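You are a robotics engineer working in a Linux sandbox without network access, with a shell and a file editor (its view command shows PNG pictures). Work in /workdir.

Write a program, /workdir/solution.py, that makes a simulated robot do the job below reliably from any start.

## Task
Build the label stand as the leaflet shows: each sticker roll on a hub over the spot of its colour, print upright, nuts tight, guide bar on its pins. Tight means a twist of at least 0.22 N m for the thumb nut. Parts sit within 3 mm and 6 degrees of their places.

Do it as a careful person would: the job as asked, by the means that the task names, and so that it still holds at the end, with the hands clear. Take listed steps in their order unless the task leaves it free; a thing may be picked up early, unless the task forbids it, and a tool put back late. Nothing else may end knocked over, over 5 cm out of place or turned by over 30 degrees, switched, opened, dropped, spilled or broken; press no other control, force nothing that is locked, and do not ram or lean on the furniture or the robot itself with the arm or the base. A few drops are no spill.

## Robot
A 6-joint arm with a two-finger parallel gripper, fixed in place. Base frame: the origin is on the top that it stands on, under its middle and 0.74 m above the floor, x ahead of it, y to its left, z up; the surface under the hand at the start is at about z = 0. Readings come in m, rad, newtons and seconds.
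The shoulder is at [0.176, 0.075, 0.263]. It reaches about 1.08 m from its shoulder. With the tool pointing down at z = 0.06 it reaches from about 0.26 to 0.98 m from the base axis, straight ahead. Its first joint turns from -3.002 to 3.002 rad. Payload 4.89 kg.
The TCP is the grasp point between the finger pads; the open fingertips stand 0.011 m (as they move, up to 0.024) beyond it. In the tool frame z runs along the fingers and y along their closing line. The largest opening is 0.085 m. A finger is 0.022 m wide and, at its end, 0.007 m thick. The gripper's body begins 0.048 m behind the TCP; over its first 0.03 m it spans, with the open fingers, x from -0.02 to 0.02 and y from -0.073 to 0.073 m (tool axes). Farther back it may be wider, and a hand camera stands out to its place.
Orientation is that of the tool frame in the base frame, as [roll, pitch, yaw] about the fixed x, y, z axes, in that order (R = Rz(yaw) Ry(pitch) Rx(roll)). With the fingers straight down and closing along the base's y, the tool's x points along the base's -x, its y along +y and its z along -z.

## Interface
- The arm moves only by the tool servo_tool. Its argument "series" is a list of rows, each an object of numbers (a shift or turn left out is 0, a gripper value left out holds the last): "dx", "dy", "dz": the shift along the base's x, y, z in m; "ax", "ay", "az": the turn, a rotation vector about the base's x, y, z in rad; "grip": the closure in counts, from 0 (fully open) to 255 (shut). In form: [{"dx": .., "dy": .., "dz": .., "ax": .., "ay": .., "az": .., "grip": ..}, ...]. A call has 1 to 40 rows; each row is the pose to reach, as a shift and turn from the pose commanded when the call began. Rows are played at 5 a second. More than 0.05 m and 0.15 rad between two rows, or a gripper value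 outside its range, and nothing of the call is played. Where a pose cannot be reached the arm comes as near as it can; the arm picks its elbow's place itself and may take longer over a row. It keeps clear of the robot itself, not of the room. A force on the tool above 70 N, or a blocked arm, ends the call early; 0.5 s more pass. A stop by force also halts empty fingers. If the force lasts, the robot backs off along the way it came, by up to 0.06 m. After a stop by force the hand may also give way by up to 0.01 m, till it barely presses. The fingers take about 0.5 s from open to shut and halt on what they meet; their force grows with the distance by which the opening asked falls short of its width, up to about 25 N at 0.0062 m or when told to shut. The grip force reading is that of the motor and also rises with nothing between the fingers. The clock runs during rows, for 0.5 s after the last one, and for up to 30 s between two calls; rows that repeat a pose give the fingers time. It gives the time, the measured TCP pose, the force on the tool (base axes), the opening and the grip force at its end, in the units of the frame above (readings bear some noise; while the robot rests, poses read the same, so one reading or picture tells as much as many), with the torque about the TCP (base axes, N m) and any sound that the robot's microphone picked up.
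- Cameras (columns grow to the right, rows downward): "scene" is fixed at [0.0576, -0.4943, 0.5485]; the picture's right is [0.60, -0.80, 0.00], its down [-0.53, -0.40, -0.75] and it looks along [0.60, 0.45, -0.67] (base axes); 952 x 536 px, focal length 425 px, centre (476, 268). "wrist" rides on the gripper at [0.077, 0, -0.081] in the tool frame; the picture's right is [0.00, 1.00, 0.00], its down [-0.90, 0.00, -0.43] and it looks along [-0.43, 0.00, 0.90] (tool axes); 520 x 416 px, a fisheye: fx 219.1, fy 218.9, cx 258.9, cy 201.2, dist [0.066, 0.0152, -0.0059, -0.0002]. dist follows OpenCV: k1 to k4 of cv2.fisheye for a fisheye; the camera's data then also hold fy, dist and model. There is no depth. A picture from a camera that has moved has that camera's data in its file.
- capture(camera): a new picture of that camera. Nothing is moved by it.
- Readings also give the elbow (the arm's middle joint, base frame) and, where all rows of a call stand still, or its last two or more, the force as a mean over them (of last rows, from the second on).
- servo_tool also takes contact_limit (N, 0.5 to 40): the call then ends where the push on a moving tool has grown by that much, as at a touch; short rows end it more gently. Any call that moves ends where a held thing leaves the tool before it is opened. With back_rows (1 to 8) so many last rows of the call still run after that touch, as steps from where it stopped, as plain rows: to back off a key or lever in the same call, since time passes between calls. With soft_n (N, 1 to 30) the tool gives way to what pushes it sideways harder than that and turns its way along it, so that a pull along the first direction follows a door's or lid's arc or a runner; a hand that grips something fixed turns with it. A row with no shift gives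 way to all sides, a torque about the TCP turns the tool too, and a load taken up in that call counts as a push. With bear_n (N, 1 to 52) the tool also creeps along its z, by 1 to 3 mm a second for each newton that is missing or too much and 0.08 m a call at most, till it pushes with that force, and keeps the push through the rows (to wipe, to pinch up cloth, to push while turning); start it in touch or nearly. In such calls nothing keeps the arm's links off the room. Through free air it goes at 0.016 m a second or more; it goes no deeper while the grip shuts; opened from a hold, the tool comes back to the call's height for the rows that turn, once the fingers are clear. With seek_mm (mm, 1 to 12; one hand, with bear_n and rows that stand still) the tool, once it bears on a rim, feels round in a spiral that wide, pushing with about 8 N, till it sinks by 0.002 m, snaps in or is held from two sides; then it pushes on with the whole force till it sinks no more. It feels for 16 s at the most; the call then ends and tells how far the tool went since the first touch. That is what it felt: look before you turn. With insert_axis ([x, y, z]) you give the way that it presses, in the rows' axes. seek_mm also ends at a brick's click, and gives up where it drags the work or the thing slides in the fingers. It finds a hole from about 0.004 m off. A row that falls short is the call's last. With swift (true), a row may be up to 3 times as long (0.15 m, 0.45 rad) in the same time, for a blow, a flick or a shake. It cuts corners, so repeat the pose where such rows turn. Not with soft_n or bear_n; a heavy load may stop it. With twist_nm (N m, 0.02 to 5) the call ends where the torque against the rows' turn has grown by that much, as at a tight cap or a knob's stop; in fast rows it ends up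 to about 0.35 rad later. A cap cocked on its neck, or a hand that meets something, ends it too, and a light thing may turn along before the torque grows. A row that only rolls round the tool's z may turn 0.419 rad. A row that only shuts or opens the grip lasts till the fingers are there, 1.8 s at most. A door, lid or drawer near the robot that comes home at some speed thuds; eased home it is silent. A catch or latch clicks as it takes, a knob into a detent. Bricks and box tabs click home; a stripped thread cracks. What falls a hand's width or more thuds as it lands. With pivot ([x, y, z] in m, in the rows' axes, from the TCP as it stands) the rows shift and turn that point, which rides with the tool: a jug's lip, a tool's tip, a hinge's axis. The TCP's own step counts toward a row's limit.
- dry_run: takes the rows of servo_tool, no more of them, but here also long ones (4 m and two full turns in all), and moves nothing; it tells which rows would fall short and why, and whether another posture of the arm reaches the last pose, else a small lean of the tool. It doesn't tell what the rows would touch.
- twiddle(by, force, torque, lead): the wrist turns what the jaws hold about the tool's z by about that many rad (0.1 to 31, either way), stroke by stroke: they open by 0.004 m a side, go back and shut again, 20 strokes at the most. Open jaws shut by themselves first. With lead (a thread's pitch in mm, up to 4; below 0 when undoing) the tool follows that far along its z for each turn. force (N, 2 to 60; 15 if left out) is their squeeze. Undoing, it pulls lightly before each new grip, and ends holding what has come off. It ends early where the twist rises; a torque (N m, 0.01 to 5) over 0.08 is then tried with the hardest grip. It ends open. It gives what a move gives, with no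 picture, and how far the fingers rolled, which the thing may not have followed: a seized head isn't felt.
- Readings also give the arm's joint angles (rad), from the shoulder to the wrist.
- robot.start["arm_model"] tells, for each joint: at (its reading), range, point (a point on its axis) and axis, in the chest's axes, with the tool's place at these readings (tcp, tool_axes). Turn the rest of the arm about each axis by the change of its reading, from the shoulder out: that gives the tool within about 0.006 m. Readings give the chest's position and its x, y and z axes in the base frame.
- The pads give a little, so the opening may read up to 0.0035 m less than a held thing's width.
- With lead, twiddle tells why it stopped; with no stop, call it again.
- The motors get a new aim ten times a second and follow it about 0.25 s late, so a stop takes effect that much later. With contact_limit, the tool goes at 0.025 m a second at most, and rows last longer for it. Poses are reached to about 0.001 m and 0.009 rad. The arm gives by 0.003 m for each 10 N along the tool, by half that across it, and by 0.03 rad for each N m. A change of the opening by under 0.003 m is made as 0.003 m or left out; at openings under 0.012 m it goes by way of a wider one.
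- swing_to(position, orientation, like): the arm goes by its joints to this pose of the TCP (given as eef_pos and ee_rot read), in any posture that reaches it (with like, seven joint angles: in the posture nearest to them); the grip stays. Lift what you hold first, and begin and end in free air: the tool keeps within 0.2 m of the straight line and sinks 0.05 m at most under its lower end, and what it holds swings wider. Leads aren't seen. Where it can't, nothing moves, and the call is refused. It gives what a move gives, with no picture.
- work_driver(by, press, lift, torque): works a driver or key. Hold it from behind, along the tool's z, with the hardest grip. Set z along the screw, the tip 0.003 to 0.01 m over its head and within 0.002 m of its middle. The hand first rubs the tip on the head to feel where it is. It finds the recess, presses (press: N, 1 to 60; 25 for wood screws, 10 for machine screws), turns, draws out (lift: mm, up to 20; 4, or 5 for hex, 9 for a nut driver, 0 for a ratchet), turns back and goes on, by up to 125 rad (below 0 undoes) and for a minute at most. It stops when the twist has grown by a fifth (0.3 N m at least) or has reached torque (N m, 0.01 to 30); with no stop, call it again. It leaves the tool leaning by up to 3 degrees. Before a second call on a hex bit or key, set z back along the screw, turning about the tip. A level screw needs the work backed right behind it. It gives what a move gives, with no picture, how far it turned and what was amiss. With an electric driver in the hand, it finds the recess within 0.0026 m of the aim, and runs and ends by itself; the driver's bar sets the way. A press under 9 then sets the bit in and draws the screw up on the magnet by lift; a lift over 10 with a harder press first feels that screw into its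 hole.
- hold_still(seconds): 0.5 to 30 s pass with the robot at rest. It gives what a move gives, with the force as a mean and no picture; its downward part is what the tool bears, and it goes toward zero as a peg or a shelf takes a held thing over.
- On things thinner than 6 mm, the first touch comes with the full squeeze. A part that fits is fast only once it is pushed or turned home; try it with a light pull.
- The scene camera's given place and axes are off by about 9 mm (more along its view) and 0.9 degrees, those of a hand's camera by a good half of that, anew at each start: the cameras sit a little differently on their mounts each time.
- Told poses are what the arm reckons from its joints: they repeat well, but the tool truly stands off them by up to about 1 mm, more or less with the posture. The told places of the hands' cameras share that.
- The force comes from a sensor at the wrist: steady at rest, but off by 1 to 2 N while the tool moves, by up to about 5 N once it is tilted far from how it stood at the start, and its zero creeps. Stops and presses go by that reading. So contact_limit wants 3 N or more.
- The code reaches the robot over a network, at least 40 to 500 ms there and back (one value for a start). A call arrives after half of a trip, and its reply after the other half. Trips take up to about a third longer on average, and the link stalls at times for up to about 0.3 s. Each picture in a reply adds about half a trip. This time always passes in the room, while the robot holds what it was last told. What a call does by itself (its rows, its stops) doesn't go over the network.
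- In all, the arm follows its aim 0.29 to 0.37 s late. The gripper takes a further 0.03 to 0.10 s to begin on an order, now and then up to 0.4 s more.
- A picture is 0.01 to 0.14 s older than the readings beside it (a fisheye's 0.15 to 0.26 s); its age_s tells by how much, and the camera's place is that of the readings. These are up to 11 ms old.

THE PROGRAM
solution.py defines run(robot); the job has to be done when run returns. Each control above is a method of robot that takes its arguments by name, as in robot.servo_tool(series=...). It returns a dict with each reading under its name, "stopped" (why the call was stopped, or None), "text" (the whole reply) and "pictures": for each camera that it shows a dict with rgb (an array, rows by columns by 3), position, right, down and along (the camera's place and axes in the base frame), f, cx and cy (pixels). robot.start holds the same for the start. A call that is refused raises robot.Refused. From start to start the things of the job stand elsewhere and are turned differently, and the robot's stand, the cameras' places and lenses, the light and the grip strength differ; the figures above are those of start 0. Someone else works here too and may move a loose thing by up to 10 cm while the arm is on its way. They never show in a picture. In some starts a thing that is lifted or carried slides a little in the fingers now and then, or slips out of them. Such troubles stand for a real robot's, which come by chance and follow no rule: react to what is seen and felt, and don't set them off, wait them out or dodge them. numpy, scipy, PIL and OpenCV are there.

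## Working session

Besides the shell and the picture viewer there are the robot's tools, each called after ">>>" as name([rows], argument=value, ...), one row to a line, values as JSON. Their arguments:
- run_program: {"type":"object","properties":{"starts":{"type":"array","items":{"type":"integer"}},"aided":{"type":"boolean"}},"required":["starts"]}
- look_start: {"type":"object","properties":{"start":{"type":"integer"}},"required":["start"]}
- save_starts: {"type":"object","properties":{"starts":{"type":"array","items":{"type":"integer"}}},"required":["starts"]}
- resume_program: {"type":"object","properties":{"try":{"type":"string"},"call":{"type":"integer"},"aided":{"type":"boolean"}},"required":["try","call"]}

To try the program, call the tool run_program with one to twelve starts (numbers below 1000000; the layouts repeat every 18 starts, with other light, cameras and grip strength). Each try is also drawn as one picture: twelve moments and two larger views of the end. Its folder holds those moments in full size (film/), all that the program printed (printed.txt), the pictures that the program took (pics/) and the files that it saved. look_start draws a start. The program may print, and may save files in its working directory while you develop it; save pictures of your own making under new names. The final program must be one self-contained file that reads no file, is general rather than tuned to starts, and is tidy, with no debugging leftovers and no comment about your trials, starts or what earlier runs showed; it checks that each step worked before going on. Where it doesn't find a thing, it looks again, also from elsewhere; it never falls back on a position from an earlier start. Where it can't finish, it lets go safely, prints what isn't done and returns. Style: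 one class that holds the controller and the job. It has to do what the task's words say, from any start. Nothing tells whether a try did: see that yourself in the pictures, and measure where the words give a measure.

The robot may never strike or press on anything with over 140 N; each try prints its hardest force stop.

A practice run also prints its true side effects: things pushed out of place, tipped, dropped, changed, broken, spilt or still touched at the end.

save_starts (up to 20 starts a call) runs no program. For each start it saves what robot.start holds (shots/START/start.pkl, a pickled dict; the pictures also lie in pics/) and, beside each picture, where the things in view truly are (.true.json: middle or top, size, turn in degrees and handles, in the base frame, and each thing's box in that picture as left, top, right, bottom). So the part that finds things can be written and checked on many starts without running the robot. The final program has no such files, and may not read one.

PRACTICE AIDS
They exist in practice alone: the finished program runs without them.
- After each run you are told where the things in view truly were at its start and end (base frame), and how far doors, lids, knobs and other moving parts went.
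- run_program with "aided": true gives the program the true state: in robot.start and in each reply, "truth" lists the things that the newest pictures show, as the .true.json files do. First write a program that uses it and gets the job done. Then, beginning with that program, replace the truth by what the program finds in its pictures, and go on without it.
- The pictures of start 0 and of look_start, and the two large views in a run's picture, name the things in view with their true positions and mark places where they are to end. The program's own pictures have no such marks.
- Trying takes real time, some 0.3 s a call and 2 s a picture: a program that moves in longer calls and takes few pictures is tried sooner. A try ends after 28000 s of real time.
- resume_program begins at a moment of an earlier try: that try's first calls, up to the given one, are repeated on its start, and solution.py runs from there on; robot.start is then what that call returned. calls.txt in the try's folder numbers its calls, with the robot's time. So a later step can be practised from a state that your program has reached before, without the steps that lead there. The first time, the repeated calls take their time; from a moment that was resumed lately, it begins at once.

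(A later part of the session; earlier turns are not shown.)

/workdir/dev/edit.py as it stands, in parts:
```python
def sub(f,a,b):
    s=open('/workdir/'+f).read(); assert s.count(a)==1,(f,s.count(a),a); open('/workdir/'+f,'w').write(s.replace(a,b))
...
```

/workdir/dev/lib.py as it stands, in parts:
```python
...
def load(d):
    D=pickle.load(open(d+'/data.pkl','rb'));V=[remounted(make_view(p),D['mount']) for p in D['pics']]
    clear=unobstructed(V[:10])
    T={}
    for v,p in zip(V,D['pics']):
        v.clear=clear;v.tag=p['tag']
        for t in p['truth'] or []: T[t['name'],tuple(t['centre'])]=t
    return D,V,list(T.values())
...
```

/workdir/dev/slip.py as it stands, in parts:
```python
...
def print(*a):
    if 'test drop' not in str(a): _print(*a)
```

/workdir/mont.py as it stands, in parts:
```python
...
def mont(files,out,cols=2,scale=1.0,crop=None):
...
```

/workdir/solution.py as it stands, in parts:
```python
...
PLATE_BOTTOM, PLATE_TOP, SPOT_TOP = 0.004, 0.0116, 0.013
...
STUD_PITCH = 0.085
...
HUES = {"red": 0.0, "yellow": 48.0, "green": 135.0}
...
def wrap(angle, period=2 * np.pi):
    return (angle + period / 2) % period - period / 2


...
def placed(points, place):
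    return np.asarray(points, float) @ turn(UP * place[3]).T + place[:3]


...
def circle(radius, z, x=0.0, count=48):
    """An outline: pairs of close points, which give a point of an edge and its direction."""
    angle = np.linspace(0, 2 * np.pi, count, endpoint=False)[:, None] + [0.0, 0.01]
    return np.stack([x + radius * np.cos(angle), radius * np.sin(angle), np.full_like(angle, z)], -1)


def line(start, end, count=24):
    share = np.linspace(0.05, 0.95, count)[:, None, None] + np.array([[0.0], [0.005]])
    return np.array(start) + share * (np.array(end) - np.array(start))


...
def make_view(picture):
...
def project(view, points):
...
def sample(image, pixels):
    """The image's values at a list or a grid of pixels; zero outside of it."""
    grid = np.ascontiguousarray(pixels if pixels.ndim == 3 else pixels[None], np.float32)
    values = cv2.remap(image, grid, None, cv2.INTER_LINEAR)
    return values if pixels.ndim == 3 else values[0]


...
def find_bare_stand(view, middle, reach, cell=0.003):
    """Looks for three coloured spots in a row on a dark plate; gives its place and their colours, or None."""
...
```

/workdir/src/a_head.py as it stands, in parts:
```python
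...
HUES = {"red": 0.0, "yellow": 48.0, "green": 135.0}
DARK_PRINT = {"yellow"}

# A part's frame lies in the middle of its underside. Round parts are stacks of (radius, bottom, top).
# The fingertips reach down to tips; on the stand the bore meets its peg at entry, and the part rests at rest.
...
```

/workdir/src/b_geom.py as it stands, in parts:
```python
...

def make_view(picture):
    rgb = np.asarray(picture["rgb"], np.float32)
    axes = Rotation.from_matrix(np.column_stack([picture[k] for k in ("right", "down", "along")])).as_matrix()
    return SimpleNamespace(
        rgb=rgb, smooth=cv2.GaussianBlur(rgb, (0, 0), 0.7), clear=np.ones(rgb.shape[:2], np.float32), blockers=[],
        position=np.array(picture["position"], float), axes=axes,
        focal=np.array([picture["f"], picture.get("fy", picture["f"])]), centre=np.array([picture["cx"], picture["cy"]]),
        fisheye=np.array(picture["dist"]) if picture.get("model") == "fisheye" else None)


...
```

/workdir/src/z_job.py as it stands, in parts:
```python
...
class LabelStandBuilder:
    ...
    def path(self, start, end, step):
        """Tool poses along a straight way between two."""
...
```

>>> save_starts(starts=[280,281,282,283,284,285,286,287,288,289,290,291,292,293,294,295,296,297,298,90])

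```text
shots/280: start.pkl, pics/000_scene.true.json, pics/000_wrist.true.json
shots/281: start.pkl, pics/000_scene.true.json, pics/000_wrist.true.json
shots/282: start.pkl, pics/000_scene.true.json, pics/000_wrist.true.json
shots/283: start.pkl, pics/000_scene.true.json, pics/000_wrist.true.json
shots/284: start.pkl, pics/000_scene.true.json, pics/000_wrist.true.json
shots/285: start.pkl, pics/000_scene.true.json, pics/000_wrist.true.json
shots/286: start.pkl, pics/000_scene.true.json, pics/000_wrist.true.json
shots/287: start.pkl, pics/000_scene.true.json, pics/000_wrist.true.json
shots/288: start.pkl, pics/000_scene.true.json, pics/000_wrist.true.json
shots/289: start.pkl, pics/000_scene.true.json, pics/000_wrist.true.json
shots/290: start.pkl, pics/000_scene.true.json, pics/000_wrist.true.json
shots/291: start.pkl, pics/000_scene.true.json, pics/000_wrist.true.json
shots/292: start.pkl, pics/000_scene.true.json, pics/000_wrist.true.json
shots/293: start.pkl, pics/000_scene.true.json, pics/000_wrist.true.json
shots/294: start.pkl, pics/000_scene.true.json, pics/000_wrist.true.json
shots/295: start.pkl, pics/000_scene.true.json, pics/000_wrist.true.json
shots/296: start.pkl, pics/000_scene.true.json, pics/000_wrist.true.json
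shots/297: start.pkl, pics/000_scene.true.json, pics/000_wrist.true.json
shots/298: start.pkl, pics/000_scene.true.json, pics/000_wrist.true.json
shots/90: start.pkl, pics/000_scene.true.json, pics/000_wrist.true.json
```

```bash
cd /workdir && cat mont.py && cat > /tmp/m.py <<'E'
import sys,pickle,glob,cv2,numpy as np
sys.path.insert(0,'/workdir')
from mont import mont
ims=[]
for s in [*range(200,299),90]:
    d=pickle.load(open(f'shots/{s}/start.pkl','rb'))
    im=cv2.cvtColor(np.asarray(d['pictures']['wrist']['rgb']),cv2.COLOR_RGB2BGR)
    im=cv2.resize(im,(156,125),interpolation=cv2.INTER_AREA)
    cv2.putText(im,str(s),(2,120),0,.45,(255,255,255),1)
    ims.append(im)
mont(ims,'view/a.png',10,1.0)
E
python3 /tmp/m.py
```

```text
import cv2,sys,numpy as np
def mont(files,out,cols=2,scale=1.0,crop=None):
    ims=[]
    for f in files:
        im=cv2.imread(f) if isinstance(f,str) else f
        if crop: im=im[crop[1]:crop[3],crop[0]:crop[2]]
        if scale!=1: im=cv2.resize(im,None,fx=scale,fy=scale,interpolation=cv2.INTER_CUBIC if scale>1 else cv2.INTER_AREA)
        ims.append(im)
    h=max(i.shape[0] for i in ims);w=max(i.shape[1] for i in ims)
    rows=(len(ims)+cols-1)//cols
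    M=np.zeros((rows*h,cols*w,3),np.uint8)
    for k,i in enumerate(ims):
        M[k//cols*h:k//cols*h+i.shape[0],k%cols*w:k%cols*w+i.shape[1]]=i
    cv2.imwrite(out,M)
if __name__=='__main__':
    mont(sys.argv[4:],sys.argv[1],int(sys.argv[2]),float(sys.argv[3]))
```

View /workdir/view/a.png

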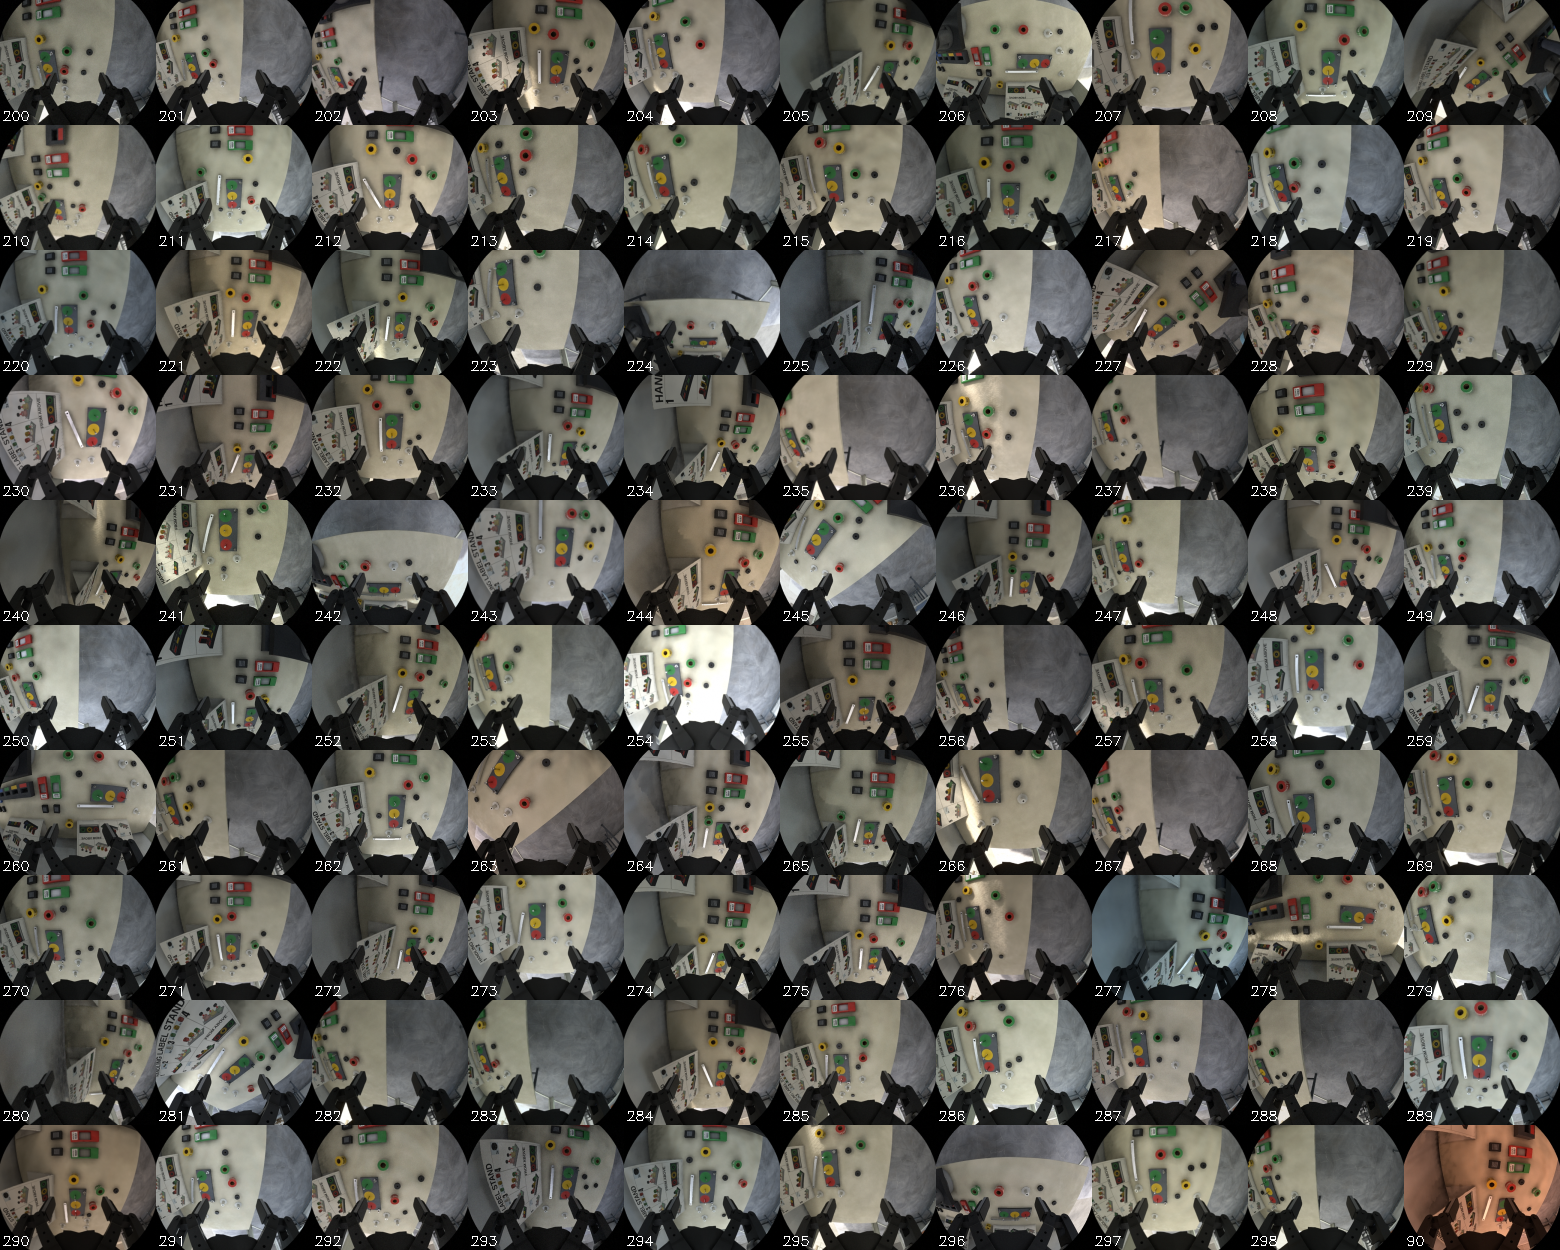

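```bash
cd /workdir && cat > /tmp/t.py <<'E'
import sys,pickle,glob,json,cv2,numpy as np
sys.path.insert(0,'/workdir')
from solution import *
np.set_printoptions(precision=3,suppress=True,linewidth=200)
R=[]
for d in sorted(glob.glob('shots/*')):
    s=pickle.load(open(d+'/start.pkl','rb'))
    T=json.load(open(d+'/pics/000_wrist.true.json'))
    T=T if isinstance(T,list) else T.get('things',T)
    b=[t for t in T if t['name']=='label stand base']
    if not b: continue
    b=b[0]
    v=make_view(s['pictures']['wrist'])
    c=np.array(b.get('centre',b.get('middle')))
    px=project(v,np.r_[c[:2],0]+circle(.19,0,0,200)[:,0]);tab=sample(v.rgb,px);tab=tab[tab.max(1)>0.7*np.percentile(tab.max(1),70)]
    tab=np.median(tab/tab[:,1:2],axis=0)*np.median(tab[:,1])
    w=make_view(s['pictures']['wrist']);w.rgb=(w.rgb*tab[1]/tab*[1,1,.88]).astype(np.float32)
    g=find_bare_stand(w,c,.3)
    if not g: continue
    spots={col:np.median(sample(v.rgb,project(v,placed(circle(.022,SPOT_TOP,k*STUD_PITCH)[:,0],g.place))),axis=0) for k,col in zip((-1,0,1),g.colours)}
    plate=np.median(sample(v.rgb, project(v, placed(line([-0.1, .055, SPOT_TOP], [0.1, .055, SPOT_TOP])[:, 0], g.place))),axis=0)
    p=v.rgb.reshape(-1,3);p=p[(p.max(1)>np.median(p.max(1)))&(p.max(1)<250)]
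    gw=np.median(p/p[:,1:2],axis=0)
    R.append((int(d.split('/')[1]),tab,plate,spots,gw))
print(len(R))
def st(a): a=np.array(a);return np.percentile(a,[0,5,50,95,100],axis=0).T
print('table',st([r[1]/r[1][1] for r in R]),st([r[1][1] for r in R]))
print('plate',st([r[2]/r[2][1] for r in R]))
print('gw',st([r[4] for r in R]))
print('plate/table',st([r[2]/r[1]/(r[2][1]/r[1][1]) for r in R]))
for name,f in (('raw',lambda r:1),('table',lambda r:np.array([1,1,.88])/r[1]*r[1][1]),('plate',lambda r:np.array([.95,1,1.05])/r[2]*r[2][1]),('gw',lambda r:1/r[4])):
    print(name)
    for col in HUES:
        h=cv2.cvtColor(np.array([[r[3][col]*f(r) for r in R]],np.float32),cv2.COLOR_RGB2HSV)[0]
        print('  ',col,st(wrap(h[:,0],360)),st(h[:,1]))
E
python3 /tmp/t.py; python3 mont.py view/a.png 2 1.3 shots/254/pics/000_wrist.png shots/277/pics/000_wrist.png; cat src/e_map.py | sed -n 1,45p
```

```text
82
table [[0.967 0.984 1.029 1.101 1.138]
 [1.    1.    1.    1.    1.   ]
 [0.796 0.827 0.872 0.936 0.955]] [105.877 120.434 139.906 165.716 246.564]
plate [[0.896 0.906 0.963 1.024 1.086]
 [1.    1.    1.    1.    1.   ]
 [0.877 0.971 1.036 1.105 1.14 ]]
gw [[0.962 0.979 1.024 1.086 1.134]
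 [1.    1.    1.    1.    1.   ]
 [0.804 0.844 0.887 0.941 0.963]]
plate/table [[0.901 0.917 0.931 0.945 0.995]
 [1.    1.    1.    1.    1.   ]
 [1.025 1.165 1.186 1.207 1.211]]
raw
   red [-1.239  0.259  2.597  4.16   5.13 ] [0.534 0.571 0.659 0.717 0.741]
   yellow [40.652 42.474 45.875 49.    50.336] [0.679 0.706 0.77  0.799 0.81 ]
   green [114.241 119.258 128.43  135.001 137.676] [0.413 0.459 0.492 0.538 0.56 ]
table
   red [1.04  1.667 2.472 3.262 4.056] [0.528 0.562 0.645 0.699 0.71 ]
   yellow [46.695 46.968 47.793 48.653 50.049] [0.674 0.71  0.757 0.788 0.799]
   green [126.671 128.518 130.18  131.371 131.829] [0.447 0.476 0.51  0.535 0.554]
plate
   red [-8.371  1.085  2.243  2.991  3.477] [0.493 0.571 0.65  0.709 0.721]
   yellow [45.04  45.407 46.672 47.789 49.88 ] [0.621 0.708 0.763 0.794 0.805]
   green [127.534 128.012 129.669 131.367 145.282] [0.444 0.473 0.5   0.523 0.537]
gw
   red [-6.139 -3.842 -1.675 -0.066  0.195] [0.517 0.547 0.622 0.67  0.683]
   yellow [45.522 46.032 46.895 47.94  49.267] [0.633 0.673 0.729 0.762 0.778]
   green [134.843 136.207 138.431 140.569 141.334] [0.443 0.474 0.508 0.532 0.552]
# ---------------------------------------------------------------- room for the hand

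def bare_table(view, grid, sure):
    """The grid's cells that look like the table does at most of the sure cells, and the cells in view."""
    rgb, shown = from_above(view, grid)
    if (sure & shown).sum() < 500:
        return np.zeros((2, *shown.shape), bool)
    shade = np.log(cv2.GaussianBlur(rgb, (0, 0), 0.7) + 8)
    shade -= np.median(shade[sure & shown], axis=0)
    light = shade.mean(2)
    tint = np.linalg.norm(shade - light[..., None], axis=2)
    rough = np.hypot(*np.gradient(light))
    plain = (tint < 0.035 + 0.03 * np.abs(light)) & (light > -0.8) & (rough < 0.06)
    sunlit = (light > 0.1) & ((shade[..., 0] > shade[..., 2] - 0.02) | (rgb[..., 0] > 240))
    return shown & (plain | sunlit), shown


def clutter_heights(views, grid, place, known):
    """A height for whatever else takes up the table: wide things count as tall, narrow ones as low."""
    x, y, _ = np.moveaxis(unplaced(grid, place), -1, 0)
    sure = (np.abs(x) < 0.25) & (np.abs(y - 0.05) < 0.17) & ~known
    bare, shown = np.sum([bare_table(view, grid, sure) for view in views], axis=0)

    def wider_than(mask, width):
        disc = cv2.getStructuringElement(cv2.MORPH_ELLIPSE, (round(width / MAP_CELL) | 1,) * 2)
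        return cv2.morphologyEx(mask.astype(np.uint8), cv2.MORPH_OPEN, disc)

    taken = wider_than((bare < 0.5 * shown + 0.01) & (distance_to(known) > 0.01), 0.012) > 0
    return np.where(distance_to(wider_than(taken, 0.15) > 0) < 0.035, TALL, 0.03) * taken


def distance_to(mask):
    """Each cell's distance from the mask; negative inside of it."""
    outside, inside = (cv2.distanceTransform(m.astype(np.uint8), cv2.DIST_L2, 5) for m in (~mask, mask))
    return np.clip((outside - inside) * MAP_CELL, -1.0, 1.0)


def cells_of(points, grid):
    """The rows and columns of the map's cells under the points."""
    return tuple(np.round((points - grid[0, 0])[..., 1::-1] / MAP_CELL).astype(int).clip(0, len(grid) - 1).T)


def part_heights(part, grid):
    """The height that a part takes up over each cell."""
    bulk = as_stack(part)
```

View /workdir/view/a.png

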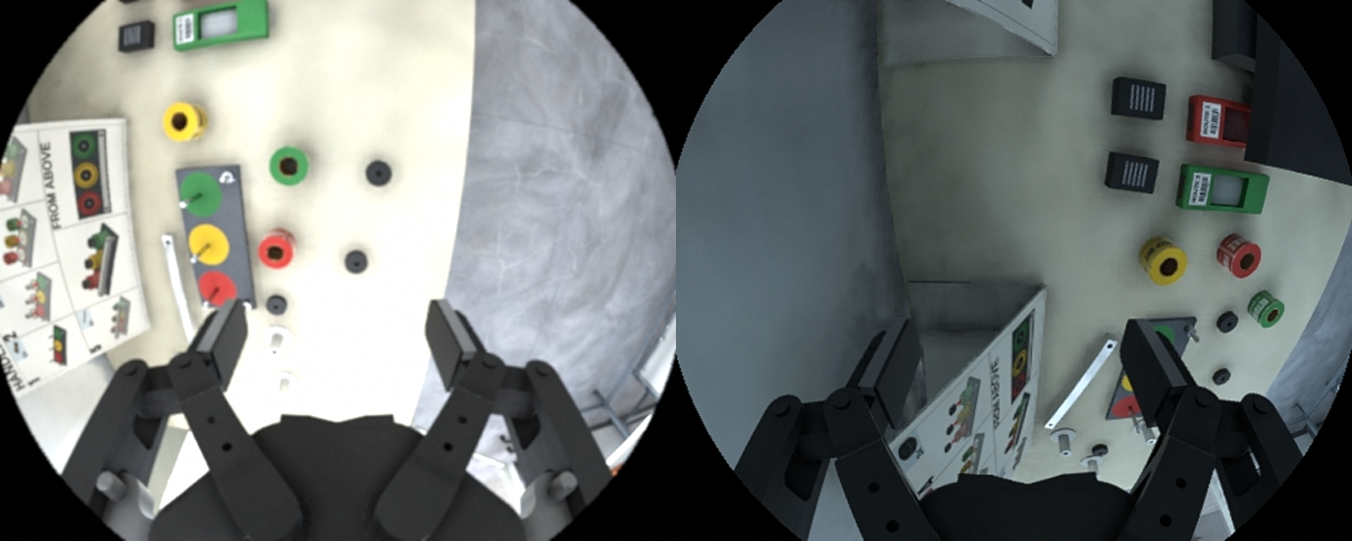

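```bash
cd /workdir && cat > /tmp/t.py <<'E'
import sys,pickle,glob,json,cv2,numpy as np
np.set_printoptions(precision=3,suppress=True,linewidth=200)
def gw(rgb):
    p=np.asarray(rgb,np.float32)[::4,::4].reshape(-1,3)+1;p=p[p.max(1)<250];p=p[p.min(1)>=np.median(p.min(1))]
    return np.median(p/p[:,1:2],axis=0)[[0,2]],np.median(p[:,1])
for d in ['024_start77','024_start90','024_start83','024_start98','024_start86']:
    P=[p for p in pickle.load(open(f'runs/{d}/data.pkl','rb'))['pics'] if p['rgb'].shape[0]==416]
    G=np.array([np.r_[gw(p['rgb'])] for p in P])
    print(d,len(P),G[0],np.percentile(G,[0,5,50,95,100],axis=0).T)
for s in (254,277,224,202,90):
    P=pickle.load(open(f'shots/{s}/start.pkl','rb'))['pictures'];print(s,gw(P['wrist']['rgb']),gw(P['scene']['rgb']))
G=np.array([np.r_[gw(pickle.load(open(f'shots/{s}/start.pkl','rb'))['pictures']['scene']['rgb'])] for s in range(200,299)]);print(np.percentile(G,[0,5,50,95,100],axis=0).T)
E
python3 /tmp/t.py
```

```text
024_start77 106 [  1.014   0.932 121.   ] [[  1.007   1.009   1.017   1.021   1.03 ]
 [  0.899   0.912   0.921   0.936   0.942]
 [ 80.     96.25  121.    138.75  144.   ]]
024_start90 66 [  1.431   0.757 130.   ] [[  1.425   1.428   1.431   1.434   1.437]
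 [  0.752   0.752   0.757   0.771   0.773]
 [ 99.    105.25  127.5   140.25  144.   ]]
024_start83 110 [  0.901   0.925 144.   ] [[  0.897   0.9     0.903   0.904   0.905]
 [  0.91    0.912   0.919   0.934   0.955]
 [105.    117.9   145.    167.    173.   ]]
024_start98 105 [  1.04    0.904 132.   ] [[  1.032   1.039   1.044   1.046   1.051]
 [  0.874   0.885   0.894   0.908   0.932]
 [ 87.    110.2   135.    152.    162.   ]]
024_start86 118 [  1.025   0.911 134.   ] [[  1.018   1.021   1.027   1.03    1.033]
 [  0.888   0.891   0.901   0.918   0.936]
 [ 93.    103.    125.    144.15  159.   ]]
254 (array([0.979, 0.991], dtype=float32), np.float32(195.0)) (array([1.   , 0.986], dtype=float32), np.float32(143.0))
277 (array([0.898, 0.979], dtype=float32), np.float32(114.0)) (array([0.98 , 0.966], dtype=float32), np.float32(158.0))
224 (array([0.986, 0.986], dtype=float32), np.float32(132.0)) (array([1.011, 0.972], dtype=float32), np.float32(124.0))
202 (array([1.032, 1.02 ], dtype=float32), np.float32(120.0)) (array([0.977, 0.991], dtype=float32), np.float32(145.0))
90 (array([1.434, 0.748], dtype=float32), np.float32(111.0)) (array([0.989, 0.974], dtype=float32), np.float32(164.0))
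[[  0.914   0.955   1.014   1.07    1.168]
 [  0.868   0.889   0.94    1.007   1.048]
 [103.    116.    138.    161.1   172.   ]]
```

```bash
cd /workdir && cp -r src dev/src_v3 && python3 - <<'E'
exec(open('dev/edit.py').read())
sub('src/b_geom.py','''def make_view(picture):
    rgb = np.asarray(picture["rgb"], np.float32)
''','''def white_balanced(rgb):
    """The picture without its colour cast: its lighter half, which is mostly table, gets the table's tint."""
    pixels = rgb[::4, ::4].reshape(-1, 3) + 1
    pixels = pixels[pixels.max(1) < 250]
    pixels = pixels[pixels.min(1) >= np.median(pixels.min(1))]
    gains = TABLE_TINT / np.median(pixels / pixels[:, 1:2], axis=0)
    return rgb * (gains / gains.min()).astype(np.float32)


def make_view(picture):
    rgb = white_balanced(np.asarray(picture["rgb"], np.float32))
''')
sub('src/a_head.py','''DARK_PRINT = {"yellow"}
''','''DARK_PRINT = {"yellow"}
TABLE_TINT = np.array([1.02, 1.0, 0.91])
''')
E
./build.sh dev/trace.py
```

```text
built
```

>>> run_program(starts=[90,254,277,263,225,266,278,221], aided=true)

```text
start 90: the program ran to its end; ended at 1036 s after 367 calls; force stops 0; side effects: none; picture: runs/030_start90/film.png
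truly, at the start (base frame, m): roll hub middle [1.02, -0.089, 0.023], turned 78.0 degrees; sticker roll middle [0.507, -0.223, 0.02], turned 74.0 degrees; roll hub middle [0.867, -0.065, 0.023], turned -44.0 degrees; sticker roll middle [0.485, -0.337, 0.02], turned 102.0 degrees; roll hub middle [0.937, -0.212, 0.023], turned 53.0 degrees; sticker roll middle [0.551, -0.004, 0.02], turned -45.0 degrees; guide bar middle [0.695, -0.356, 0.009], turned -11.0 degrees; thumb nut middle [0.766, -0.067, 0.009], turned -15.0 degrees; thumb nut middle [0.48, -0.148, 0.009], turned 74.0 degrees; thumb nut middle [0.729, 0.017, 0.009], turned 44.0 degrees; battery pack middle [0.385, -0.325, 0.011], turned 176.0 degrees; battery pack middle [0.3, -0.325, 0.011], turned 179.0 degrees; handheld scanner middle [0.395, -0.185, 0.011], turned -179.0 degrees; handheld scanner middle [0.31, -0.185, 0.011], turned -178.0 degrees; leaflet middle [0.72, -0.518, 0.133], turned -179.0 degrees; leaflet middle [0.05, -0.514, 0.133], turned -180.0 degrees
truly, at the end (base frame, m): roll hub middle [0.814, -0.234, 0.036], turned 48.0 degrees; sticker roll middle [0.814, -0.234, 0.037], turned 104.0 degrees; roll hub middle [0.645, -0.232, 0.036], turned -45.0 degrees; sticker roll middle [0.729, -0.233, 0.037], turned 100.0 degrees; roll hub middle [0.729, -0.233, 0.036], turned 53.0 degrees; sticker roll middle [0.644, -0.232, 0.037], turned -16.0 degrees; guide bar middle [0.729, -0.179, 0.036], turned -1.0 degrees; thumb nut middle [0.814, -0.233, 0.068], turned -29.0 degrees; thumb nut middle [0.644, -0.232, 0.068], turned 59.0 degrees; thumb nut middle [0.729, -0.233, 0.068], turned 30.0 degrees; label stand base middle [0.729, -0.219, 0.037], turned 180.0 degrees; leaflet middle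 [0.72, -0.518, 0.133], turned -179.0 degrees
The label stand is built.

start 254: the program ran to its end; ended at 1062 s after 394 calls; force stops 0; side effects: none; picture: runs/030_start254/film.png
truly, at the start (base frame, m): roll hub middle [0.961, -0.183, 0.023], turned -17.0 degrees; sticker roll middle [0.633, -0.163, 0.02], turned 178.0 degrees; roll hub middle [0.92, -0.42, 0.023], turned -21.0 degrees; sticker roll middle [0.432, -0.29, 0.02], turned 88.0 degrees; roll hub middle [0.83, -0.185, 0.023], turned 157.0 degrees; sticker roll middle [0.505, -0.136, 0.02], turned -7.0 degrees; guide bar middle [0.734, -0.363, 0.009], turned -2.0 degrees; thumb nut middle [0.518, -0.01, 0.009], turned 58.0 degrees; thumb nut middle [0.662, -0.038, 0.009], turned -32.0 degrees; thumb nut middle [0.748, -0.177, 0.009], turned -105.0 degrees; label stand base middle [0.63, -0.27, 0.037], turned -180.0 degrees; handheld scanner middle [0.295, -0.235, 0.011], turned -179.0 degrees
truly, at the end (base frame, m): roll hub middle [0.714, -0.282, 0.036], turned -107.0 degrees; sticker roll middle [0.714, -0.282, 0.037], turned -168.0 degrees; roll hub middle [0.544, -0.281, 0.036], turned -52.0 degrees; sticker roll middle [0.629, -0.282, 0.037], turned 72.0 degrees; roll hub middle [0.629, -0.282, 0.036], turned 52.0 degrees; sticker roll middle [0.544, -0.281, 0.037], turned -23.0 degrees; guide bar middle [0.629, -0.228, 0.036], turned -1.0 degrees; thumb nut middle [0.544, -0.281, 0.068], turned 41.0 degrees; thumb nut middle [0.629, -0.282, 0.068], turned -40.0 degrees; thumb nut middle [0.714, -0.283, 0.068], turned -96.0 degrees; label stand base middle [0.629, -0.268, 0.037], turned 180.0 degrees; leaflet middle [0.602, -0.537, 0.133], turned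 171.0 degrees
The label stand is built.

start 277: the program ran to its end; ended at 1147 s after 379 calls; force stops 0; side effects: none; picture: runs/030_start277/film.png
truly, at the start (base frame, m): roll hub middle [0.726, -0.353, 0.023], turned 129.0 degrees; sticker roll middle [0.285, -0.136, 0.02], turned 166.0 degrees; roll hub middle [0.866, -0.262, 0.023], turned 97.0 degrees; sticker roll middle [0.294, -0.267, 0.02], turned -173.0 degrees; roll hub middle [0.713, -0.165, 0.023], turned 99.0 degrees; sticker roll middle [0.386, -0.024, 0.02], turned -11.0 degrees; guide bar middle [0.548, -0.351, 0.009], turned 161.0 degrees; thumb nut middle [0.792, -0.258, 0.009], turned 8.0 degrees; thumb nut middle [0.559, -0.039, 0.009], turned -76.0 degrees; thumb nut middle [0.414, -0.096, 0.009], turned -103.0 degrees; battery pack middle [0.185, -0.325, 0.011], turned 176.0 degrees; battery pack middle [0.1, -0.325, 0.011], turned 179.0 degrees; handheld scanner middle [0.195, -0.185, 0.011], turned -179.0 degrees; leaflet middle [0.548, -0.516, 0.133], turned 180.0 degrees; handheld scanner middle [0.11, -0.185, 0.011], turned -178.0 degrees; leaflet middle [-0.15, -0.514, 0.133], turned -180.0 degrees
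truly, at the end (base frame, m): roll hub middle [0.529, -0.233, 0.036], turned 143.0 degrees; sticker roll middle [0.615, -0.233, 0.037], turned 180.0 degrees; roll hub middle [0.614, -0.233, 0.036], turned 96.0 degrees; sticker roll middle [0.529, -0.232, 0.037], turned 172.0 degrees; roll hub middle [0.444, -0.231, 0.036], turned 98.0 degrees; sticker roll middle [0.444, -0.232, 0.037], turned 4.0 degrees; guide bar middle [0.529, -0.179, 0.036], turned 180.0 degrees; thumb nut middle [0.614, -0.233, 0.068], turned -12.0 degrees; thumb nut middle [0.529, -0.232, 0.068], turned -98.0 degrees; thumb nut middle [0.444, -0.232, 0.068], turned -108.0 degrees; label stand base middle [0.529, -0.218, 0.037], turned 180.0 degrees; leaflet middle [0.548, -0.516, 0.133], turned 180.0 degrees
Step for the guide bar: the guide bar slipped out of the fingers.
The label stand is built.

start 263: the program ran to its end; ended at 1097 s after 402 calls; force stops 0; side effects: none; picture: runs/030_start263/film.png
truly, at the start (base frame, m): roll hub middle [0.492, -0.692, 0.023], turned -105.0 degrees; sticker roll middle [0.468, -0.472, 0.02], turned -102.0 degrees; roll hub middle [0.357, -0.887, 0.023], turned 133.0 degrees; sticker roll middle [0.08, -0.565, 0.02], turned -172.0 degrees; roll hub middle [0.535, -0.601, 0.023], turned 29.0 degrees; sticker roll middle [0.17, -0.453, 0.02], turned -50.0 degrees; guide bar middle [0.228, -0.745, 0.009], turned -36.0 degrees; thumb nut middle [0.435, -0.869, 0.009], turned 138.0 degrees; thumb nut middle [0.271, -0.363, 0.009], turned 7.0 degrees; thumb nut middle [0.182, -0.346, 0.009], turned 156.0 degrees; label stand base middle [0.29, -0.601, 0.037], turned 135.0 degrees; handheld scanner middle [0.078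, -0.339, 0.011], turned 136.0 degrees
truly, at the end (base frame, m): roll hub middle [0.339, -0.669, 0.036], turned -104.0 degrees; sticker roll middle [0.34, -0.67, 0.037], turned -103.0 degrees; roll hub middle [0.281, -0.609, 0.036], turned 133.0 degrees; sticker roll middle [0.28, -0.609, 0.037], turned 139.0 degrees; roll hub middle [0.221, -0.547, 0.036], turned 19.0 degrees; sticker roll middle [0.222, -0.547, 0.037], turned -65.0 degrees; guide bar middle [0.319, -0.571, 0.036], turned 134.0 degrees; thumb nut middle [0.34, -0.669, 0.068], turned 133.0 degrees; thumb nut middle [0.281, -0.609, 0.068], turned -23.0 degrees; thumb nut middle [0.221, -0.548, 0.068], turned 137.0 degrees; label stand base middle [0.291, -0.599, 0.037], turned 134.0 degrees; leaflet middle [0.068, -0.8, 0.133], turned 134.0 degrees
Step for the hub: the hub slipped out of the fingers.
The label stand is built.

start 225: the program ran to its end; ended at 1220 s after 432 calls; force stops 0; side effects: none; picture: runs/030_start225/film.png
truly, at the start (base frame, m): roll hub middle [0.532, -0.415, 0.023], turned -142.0 degrees; sticker roll middle [0.323, -0.244, 0.02], turned 65.0 degrees; roll hub middle [0.601, 0.005, 0.023], turned 162.0 degrees; sticker roll middle [0.497, -0.101, 0.02], turned 169.0 degrees; roll hub middle [0.817, -0.335, 0.023], turned -118.0 degrees; sticker roll middle [0.316, -0.158, 0.02], turned -169.0 degrees; guide bar middle [0.349, -0.411, 0.009], turned 179.0 degrees; thumb nut middle [0.377, 0.005, 0.009], turned -101.0 degrees; thumb nut middle [0.593, -0.144, 0.009], turned 118.0 degrees; thumb nut middle [0.396, -0.073, 0.009], turned -7.0 degrees; battery pack middle [0.185, -0.375, 0.011], turned 176.0 degrees; leaflet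 middle [0.529, -0.572, 0.133], turned -180.0 degrees; battery pack middle [0.1, -0.375, 0.011], turned 179.0 degrees; handheld scanner middle [0.195, -0.235, 0.011], turned -179.0 degrees; handheld scanner middle [0.11, -0.235, 0.011], turned -178.0 degrees; label stand base middle [0.53, -0.27, 0.037], turned -180.0 degrees
truly, at the end (base frame, m): roll hub middle [0.529, -0.282, 0.036], turned -142.0 degrees; sticker roll middle [0.615, -0.283, 0.037], turned 74.0 degrees; roll hub middle [0.444, -0.281, 0.036], turned 161.0 degrees; sticker roll middle [0.528, -0.283, 0.037], turned -115.0 degrees; roll hub middle [0.614, -0.283, 0.036], turned -119.0 degrees; sticker roll middle [0.444, -0.282, 0.037], turned -155.0 degrees; guide bar middle [0.53, -0.228, 0.036], turned 179.0 degrees; thumb nut middle [0.444, -0.28, 0.068], turned -131.0 degrees; thumb nut middle [0.614, -0.283, 0.068], turned 113.0 degrees; thumb nut middle [0.529, -0.282, 0.068], turned -12.0 degrees; label stand base middle [0.529, -0.268, 0.037], turned 179.0 degrees; leaflet middle [0.529, -0.572, 0.133], turned -180.0 degrees
Step for the roll: the roll slipped out of the fingers.
Step for the roll: the roll slipped out of the fingers.
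Step for the roll: the roll slipped out of the fingers.
The label stand is built.

start 266: the program ran to its end; ended at 1108 s after 384 calls; force stops 0; side effects: none; picture: runs/030_start266/film.png
truly, at the start (base frame, m): roll hub middle [0.784, -0.221, 0.023], turned -91.0 degrees; sticker roll middle [0.312, -0.123, 0.02], turned -167.0 degrees; roll hub middle [0.638, -0.045, 0.023], turned 45.0 degrees; sticker roll middle [0.263, -0.326, 0.02], turned 55.0 degrees; roll hub middle [0.81, -0.331, 0.023], turned 49.0 degrees; sticker roll middle [0.392, 0.021, 0.02], turned -173.0 degrees; guide bar middle [0.539, -0.344, 0.009], turned 21.0 degrees; thumb nut middle [0.556, -0.078, 0.009], turned 67.0 degrees; thumb nut middle [0.388, -0.069, 0.009], turned 151.0 degrees; thumb nut middle [0.272, -0.201, 0.009], turned 133.0 degrees; label stand base middle [0.53, -0.22, 0.037], turned -180.0 degrees
truly, at the end (base frame, m): roll hub middle [0.529, -0.231, 0.036], turned -91.0 degrees; sticker roll middle [0.614, -0.232, 0.037], turned 177.0 degrees; roll hub middle [0.444, -0.23, 0.036], turned 44.0 degrees; sticker roll middle [0.528, -0.232, 0.037], turned 23.0 degrees; roll hub middle [0.614, -0.232, 0.036], turned 48.0 degrees; sticker roll middle [0.445, -0.23, 0.037], turned -148.0 degrees; guide bar middle [0.53, -0.177, 0.036], turned 0.0 degrees; thumb nut middle [0.614, -0.232, 0.068], turned 53.0 degrees; thumb nut middle [0.529, -0.231, 0.068], turned 137.0 degrees; thumb nut middle [0.444, -0.23, 0.068], turned 133.0 degrees; label stand base middle [0.529, -0.217, 0.037], turned 179.0 degrees; leaflet middle [0.533, -0.518, 0.133], turned 179.0 degrees
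Step for the roll: the roll slipped out of the fingers.
The label stand is built.

start 278: the program ran to its end; ended at 392 s after 237 calls; force stops 0; side effects: none; picture: runs/030_start278/film.png
truly, at the start (base frame, m): roll hub middle [0.181, 0.761, 0.023], turned 93.0 degrees; sticker roll middle [0.062, 0.483, 0.02], turned 40.0 degrees; roll hub middle [0.07, 0.646, 0.023], turned 64.0 degrees; sticker roll middle [0.485, 0.315, 0.02], turned 4.0 degrees; roll hub middle [0.393, 0.861, 0.023], turned 71.0 degrees; sticker roll middle [0.06, 0.324, 0.02], turned 174.0 degrees; guide bar middle [0.352, 0.495, 0.009], turned -90.0 degrees; thumb nut middle [0.18, 0.886, 0.009], turned -158.0 degrees; thumb nut middle [0.048, 0.737, 0.009], turned -56.0 degrees; thumb nut middle [0.162, 0.38, 0.009], turned 7.0 degrees; handheld scanner middle [0.235, 0.245, 0.011], turned -89.0 degrees; battery pack middle [0.375, 0.235, 0.011], turned -94.0 degrees; handheld scanner middle [0.235, 0.16, 0.011], turned -88.0 degrees; label stand base middle [0.27, 0.58, 0.037], turned -90.0 degrees; battery pack middle [0.375, 0.15, 0.011], turned -91.0 degrees; leaflet middle [0.564, 0.58, 0.133], turned -90.0 degrees
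truly, at the end (base frame, m): roll hub middle [0.284, 0.579, 0.036], turned 110.0 degrees; sticker roll middle [0.062, 0.483, 0.02], turned 40.0 degrees; roll hub middle [0.284, 0.495, 0.036], turned 64.0 degrees; sticker roll middle [0.485, 0.315, 0.02], turned 4.0 degrees; roll hub middle [0.284, 0.665, 0.036], turned 71.0 degrees; sticker roll middle [0.072, 0.321, 0.02], turned 178.0 degrees; guide bar middle [0.352, 0.495, 0.009], turned -90.0 degrees; thumb nut middle [0.18, 0.886, 0.009], turned -158.0 degrees; thumb nut middle [0.048, 0.737, 0.009], turned -56.0 degrees; thumb nut middle [0.162, 0.38, 0.009], turned 7.0 degrees; handheld scanner middle [0.235, 0.245, 0.011], turned -89.0 degrees; handheld scanner middle [0.235, 0.16, 0.011], turned -88.0 degrees; label stand base middle [0.27, 0.58, 0.037], turned -90.0 degrees; battery pack middle [0.375, 0.235, 0.011], turned -94.0 degrees; battery pack middle [0.375, 0.15, 0.011], turned -91.0 degrees
Step for the hub: the hub slipped out of the fingers.
Step for the roll: the roll slipped out of the fingers.
Step for the roll: the arm fell short of a pose.
Step for the roll: the arm fell short of a pose.
Step for the roll: the arm fell short of a pose.
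Step for the roll: the arm fell short of a pose.
Step for the roll: the arm fell short of a pose.
Not done: roll, roll, roll, nut, nut, nut, guide bar

start 221: the program ran to its end; ended at 973 s after 354 calls; force stops 0; side effects: none; picture: runs/030_start221/film.png
truly, at the start (base frame, m): roll hub middle [0.772, -0.183, 0.023], turned 142.0 degrees; sticker roll middle [0.36, -0.316, 0.02], turned 163.0 degrees; roll hub middle [0.902, -0.25, 0.023], turned 84.0 degrees; sticker roll middle [0.332, -0.408, 0.02], turned -13.0 degrees; roll hub middle [0.804, -0.433, 0.023], turned 57.0 degrees; sticker roll middle [0.397, -0.095, 0.02], turned -133.0 degrees; guide bar middle [0.571, -0.393, 0.009], turned 178.0 degrees; thumb nut middle [0.585, -0.028, 0.009], turned 163.0 degrees; thumb nut middle [0.599, -0.121, 0.009], turned 74.0 degrees; thumb nut middle [0.516, -0.157, 0.009], turned 115.0 degrees; battery pack middle [0.235, -0.375, 0.011], turned 176.0 degrees; leaflet middle [0.532, -0.559, 0.133], turned -179.0 degrees; handheld scanner middle [0.245, -0.235, 0.011], turned -179.0 degrees; battery pack middle [0.15, -0.375, 0.011], turned 179.0 degrees; handheld scanner middle [0.16, -0.235, 0.011], turned -178.0 degrees; label stand base middle [0.58, -0.27, 0.037], turned -180.0 degrees
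truly, at the end (base frame, m): roll hub middle [0.495, -0.282, 0.036], turned 141.0 degrees; sticker roll middle [0.663, -0.283, 0.037], turned 163.0 degrees; roll hub middle [0.664, -0.283, 0.036], turned 84.0 degrees; sticker roll middle [0.578, -0.283, 0.037], turned -29.0 degrees; roll hub middle [0.579, -0.282, 0.036], turned 9.0 degrees; sticker roll middle [0.494, -0.281, 0.037], turned -134.0 degrees; guide bar middle [0.579, -0.228, 0.036], turned 179.0 degrees; thumb nut middle [0.579, -0.282, 0.068], turned 148.0 degrees; thumb nut middle [0.664, -0.283, 0.068], turned 59.0 degrees; thumb nut middle [0.494, -0.281, 0.068], turned 103.0 degrees; label stand base middle [0.579, -0.268, 0.037], turned 180.0 degrees; leaflet middle [0.532, -0.559, 0.133], turned -179.0 degrees
The label stand is built.
```

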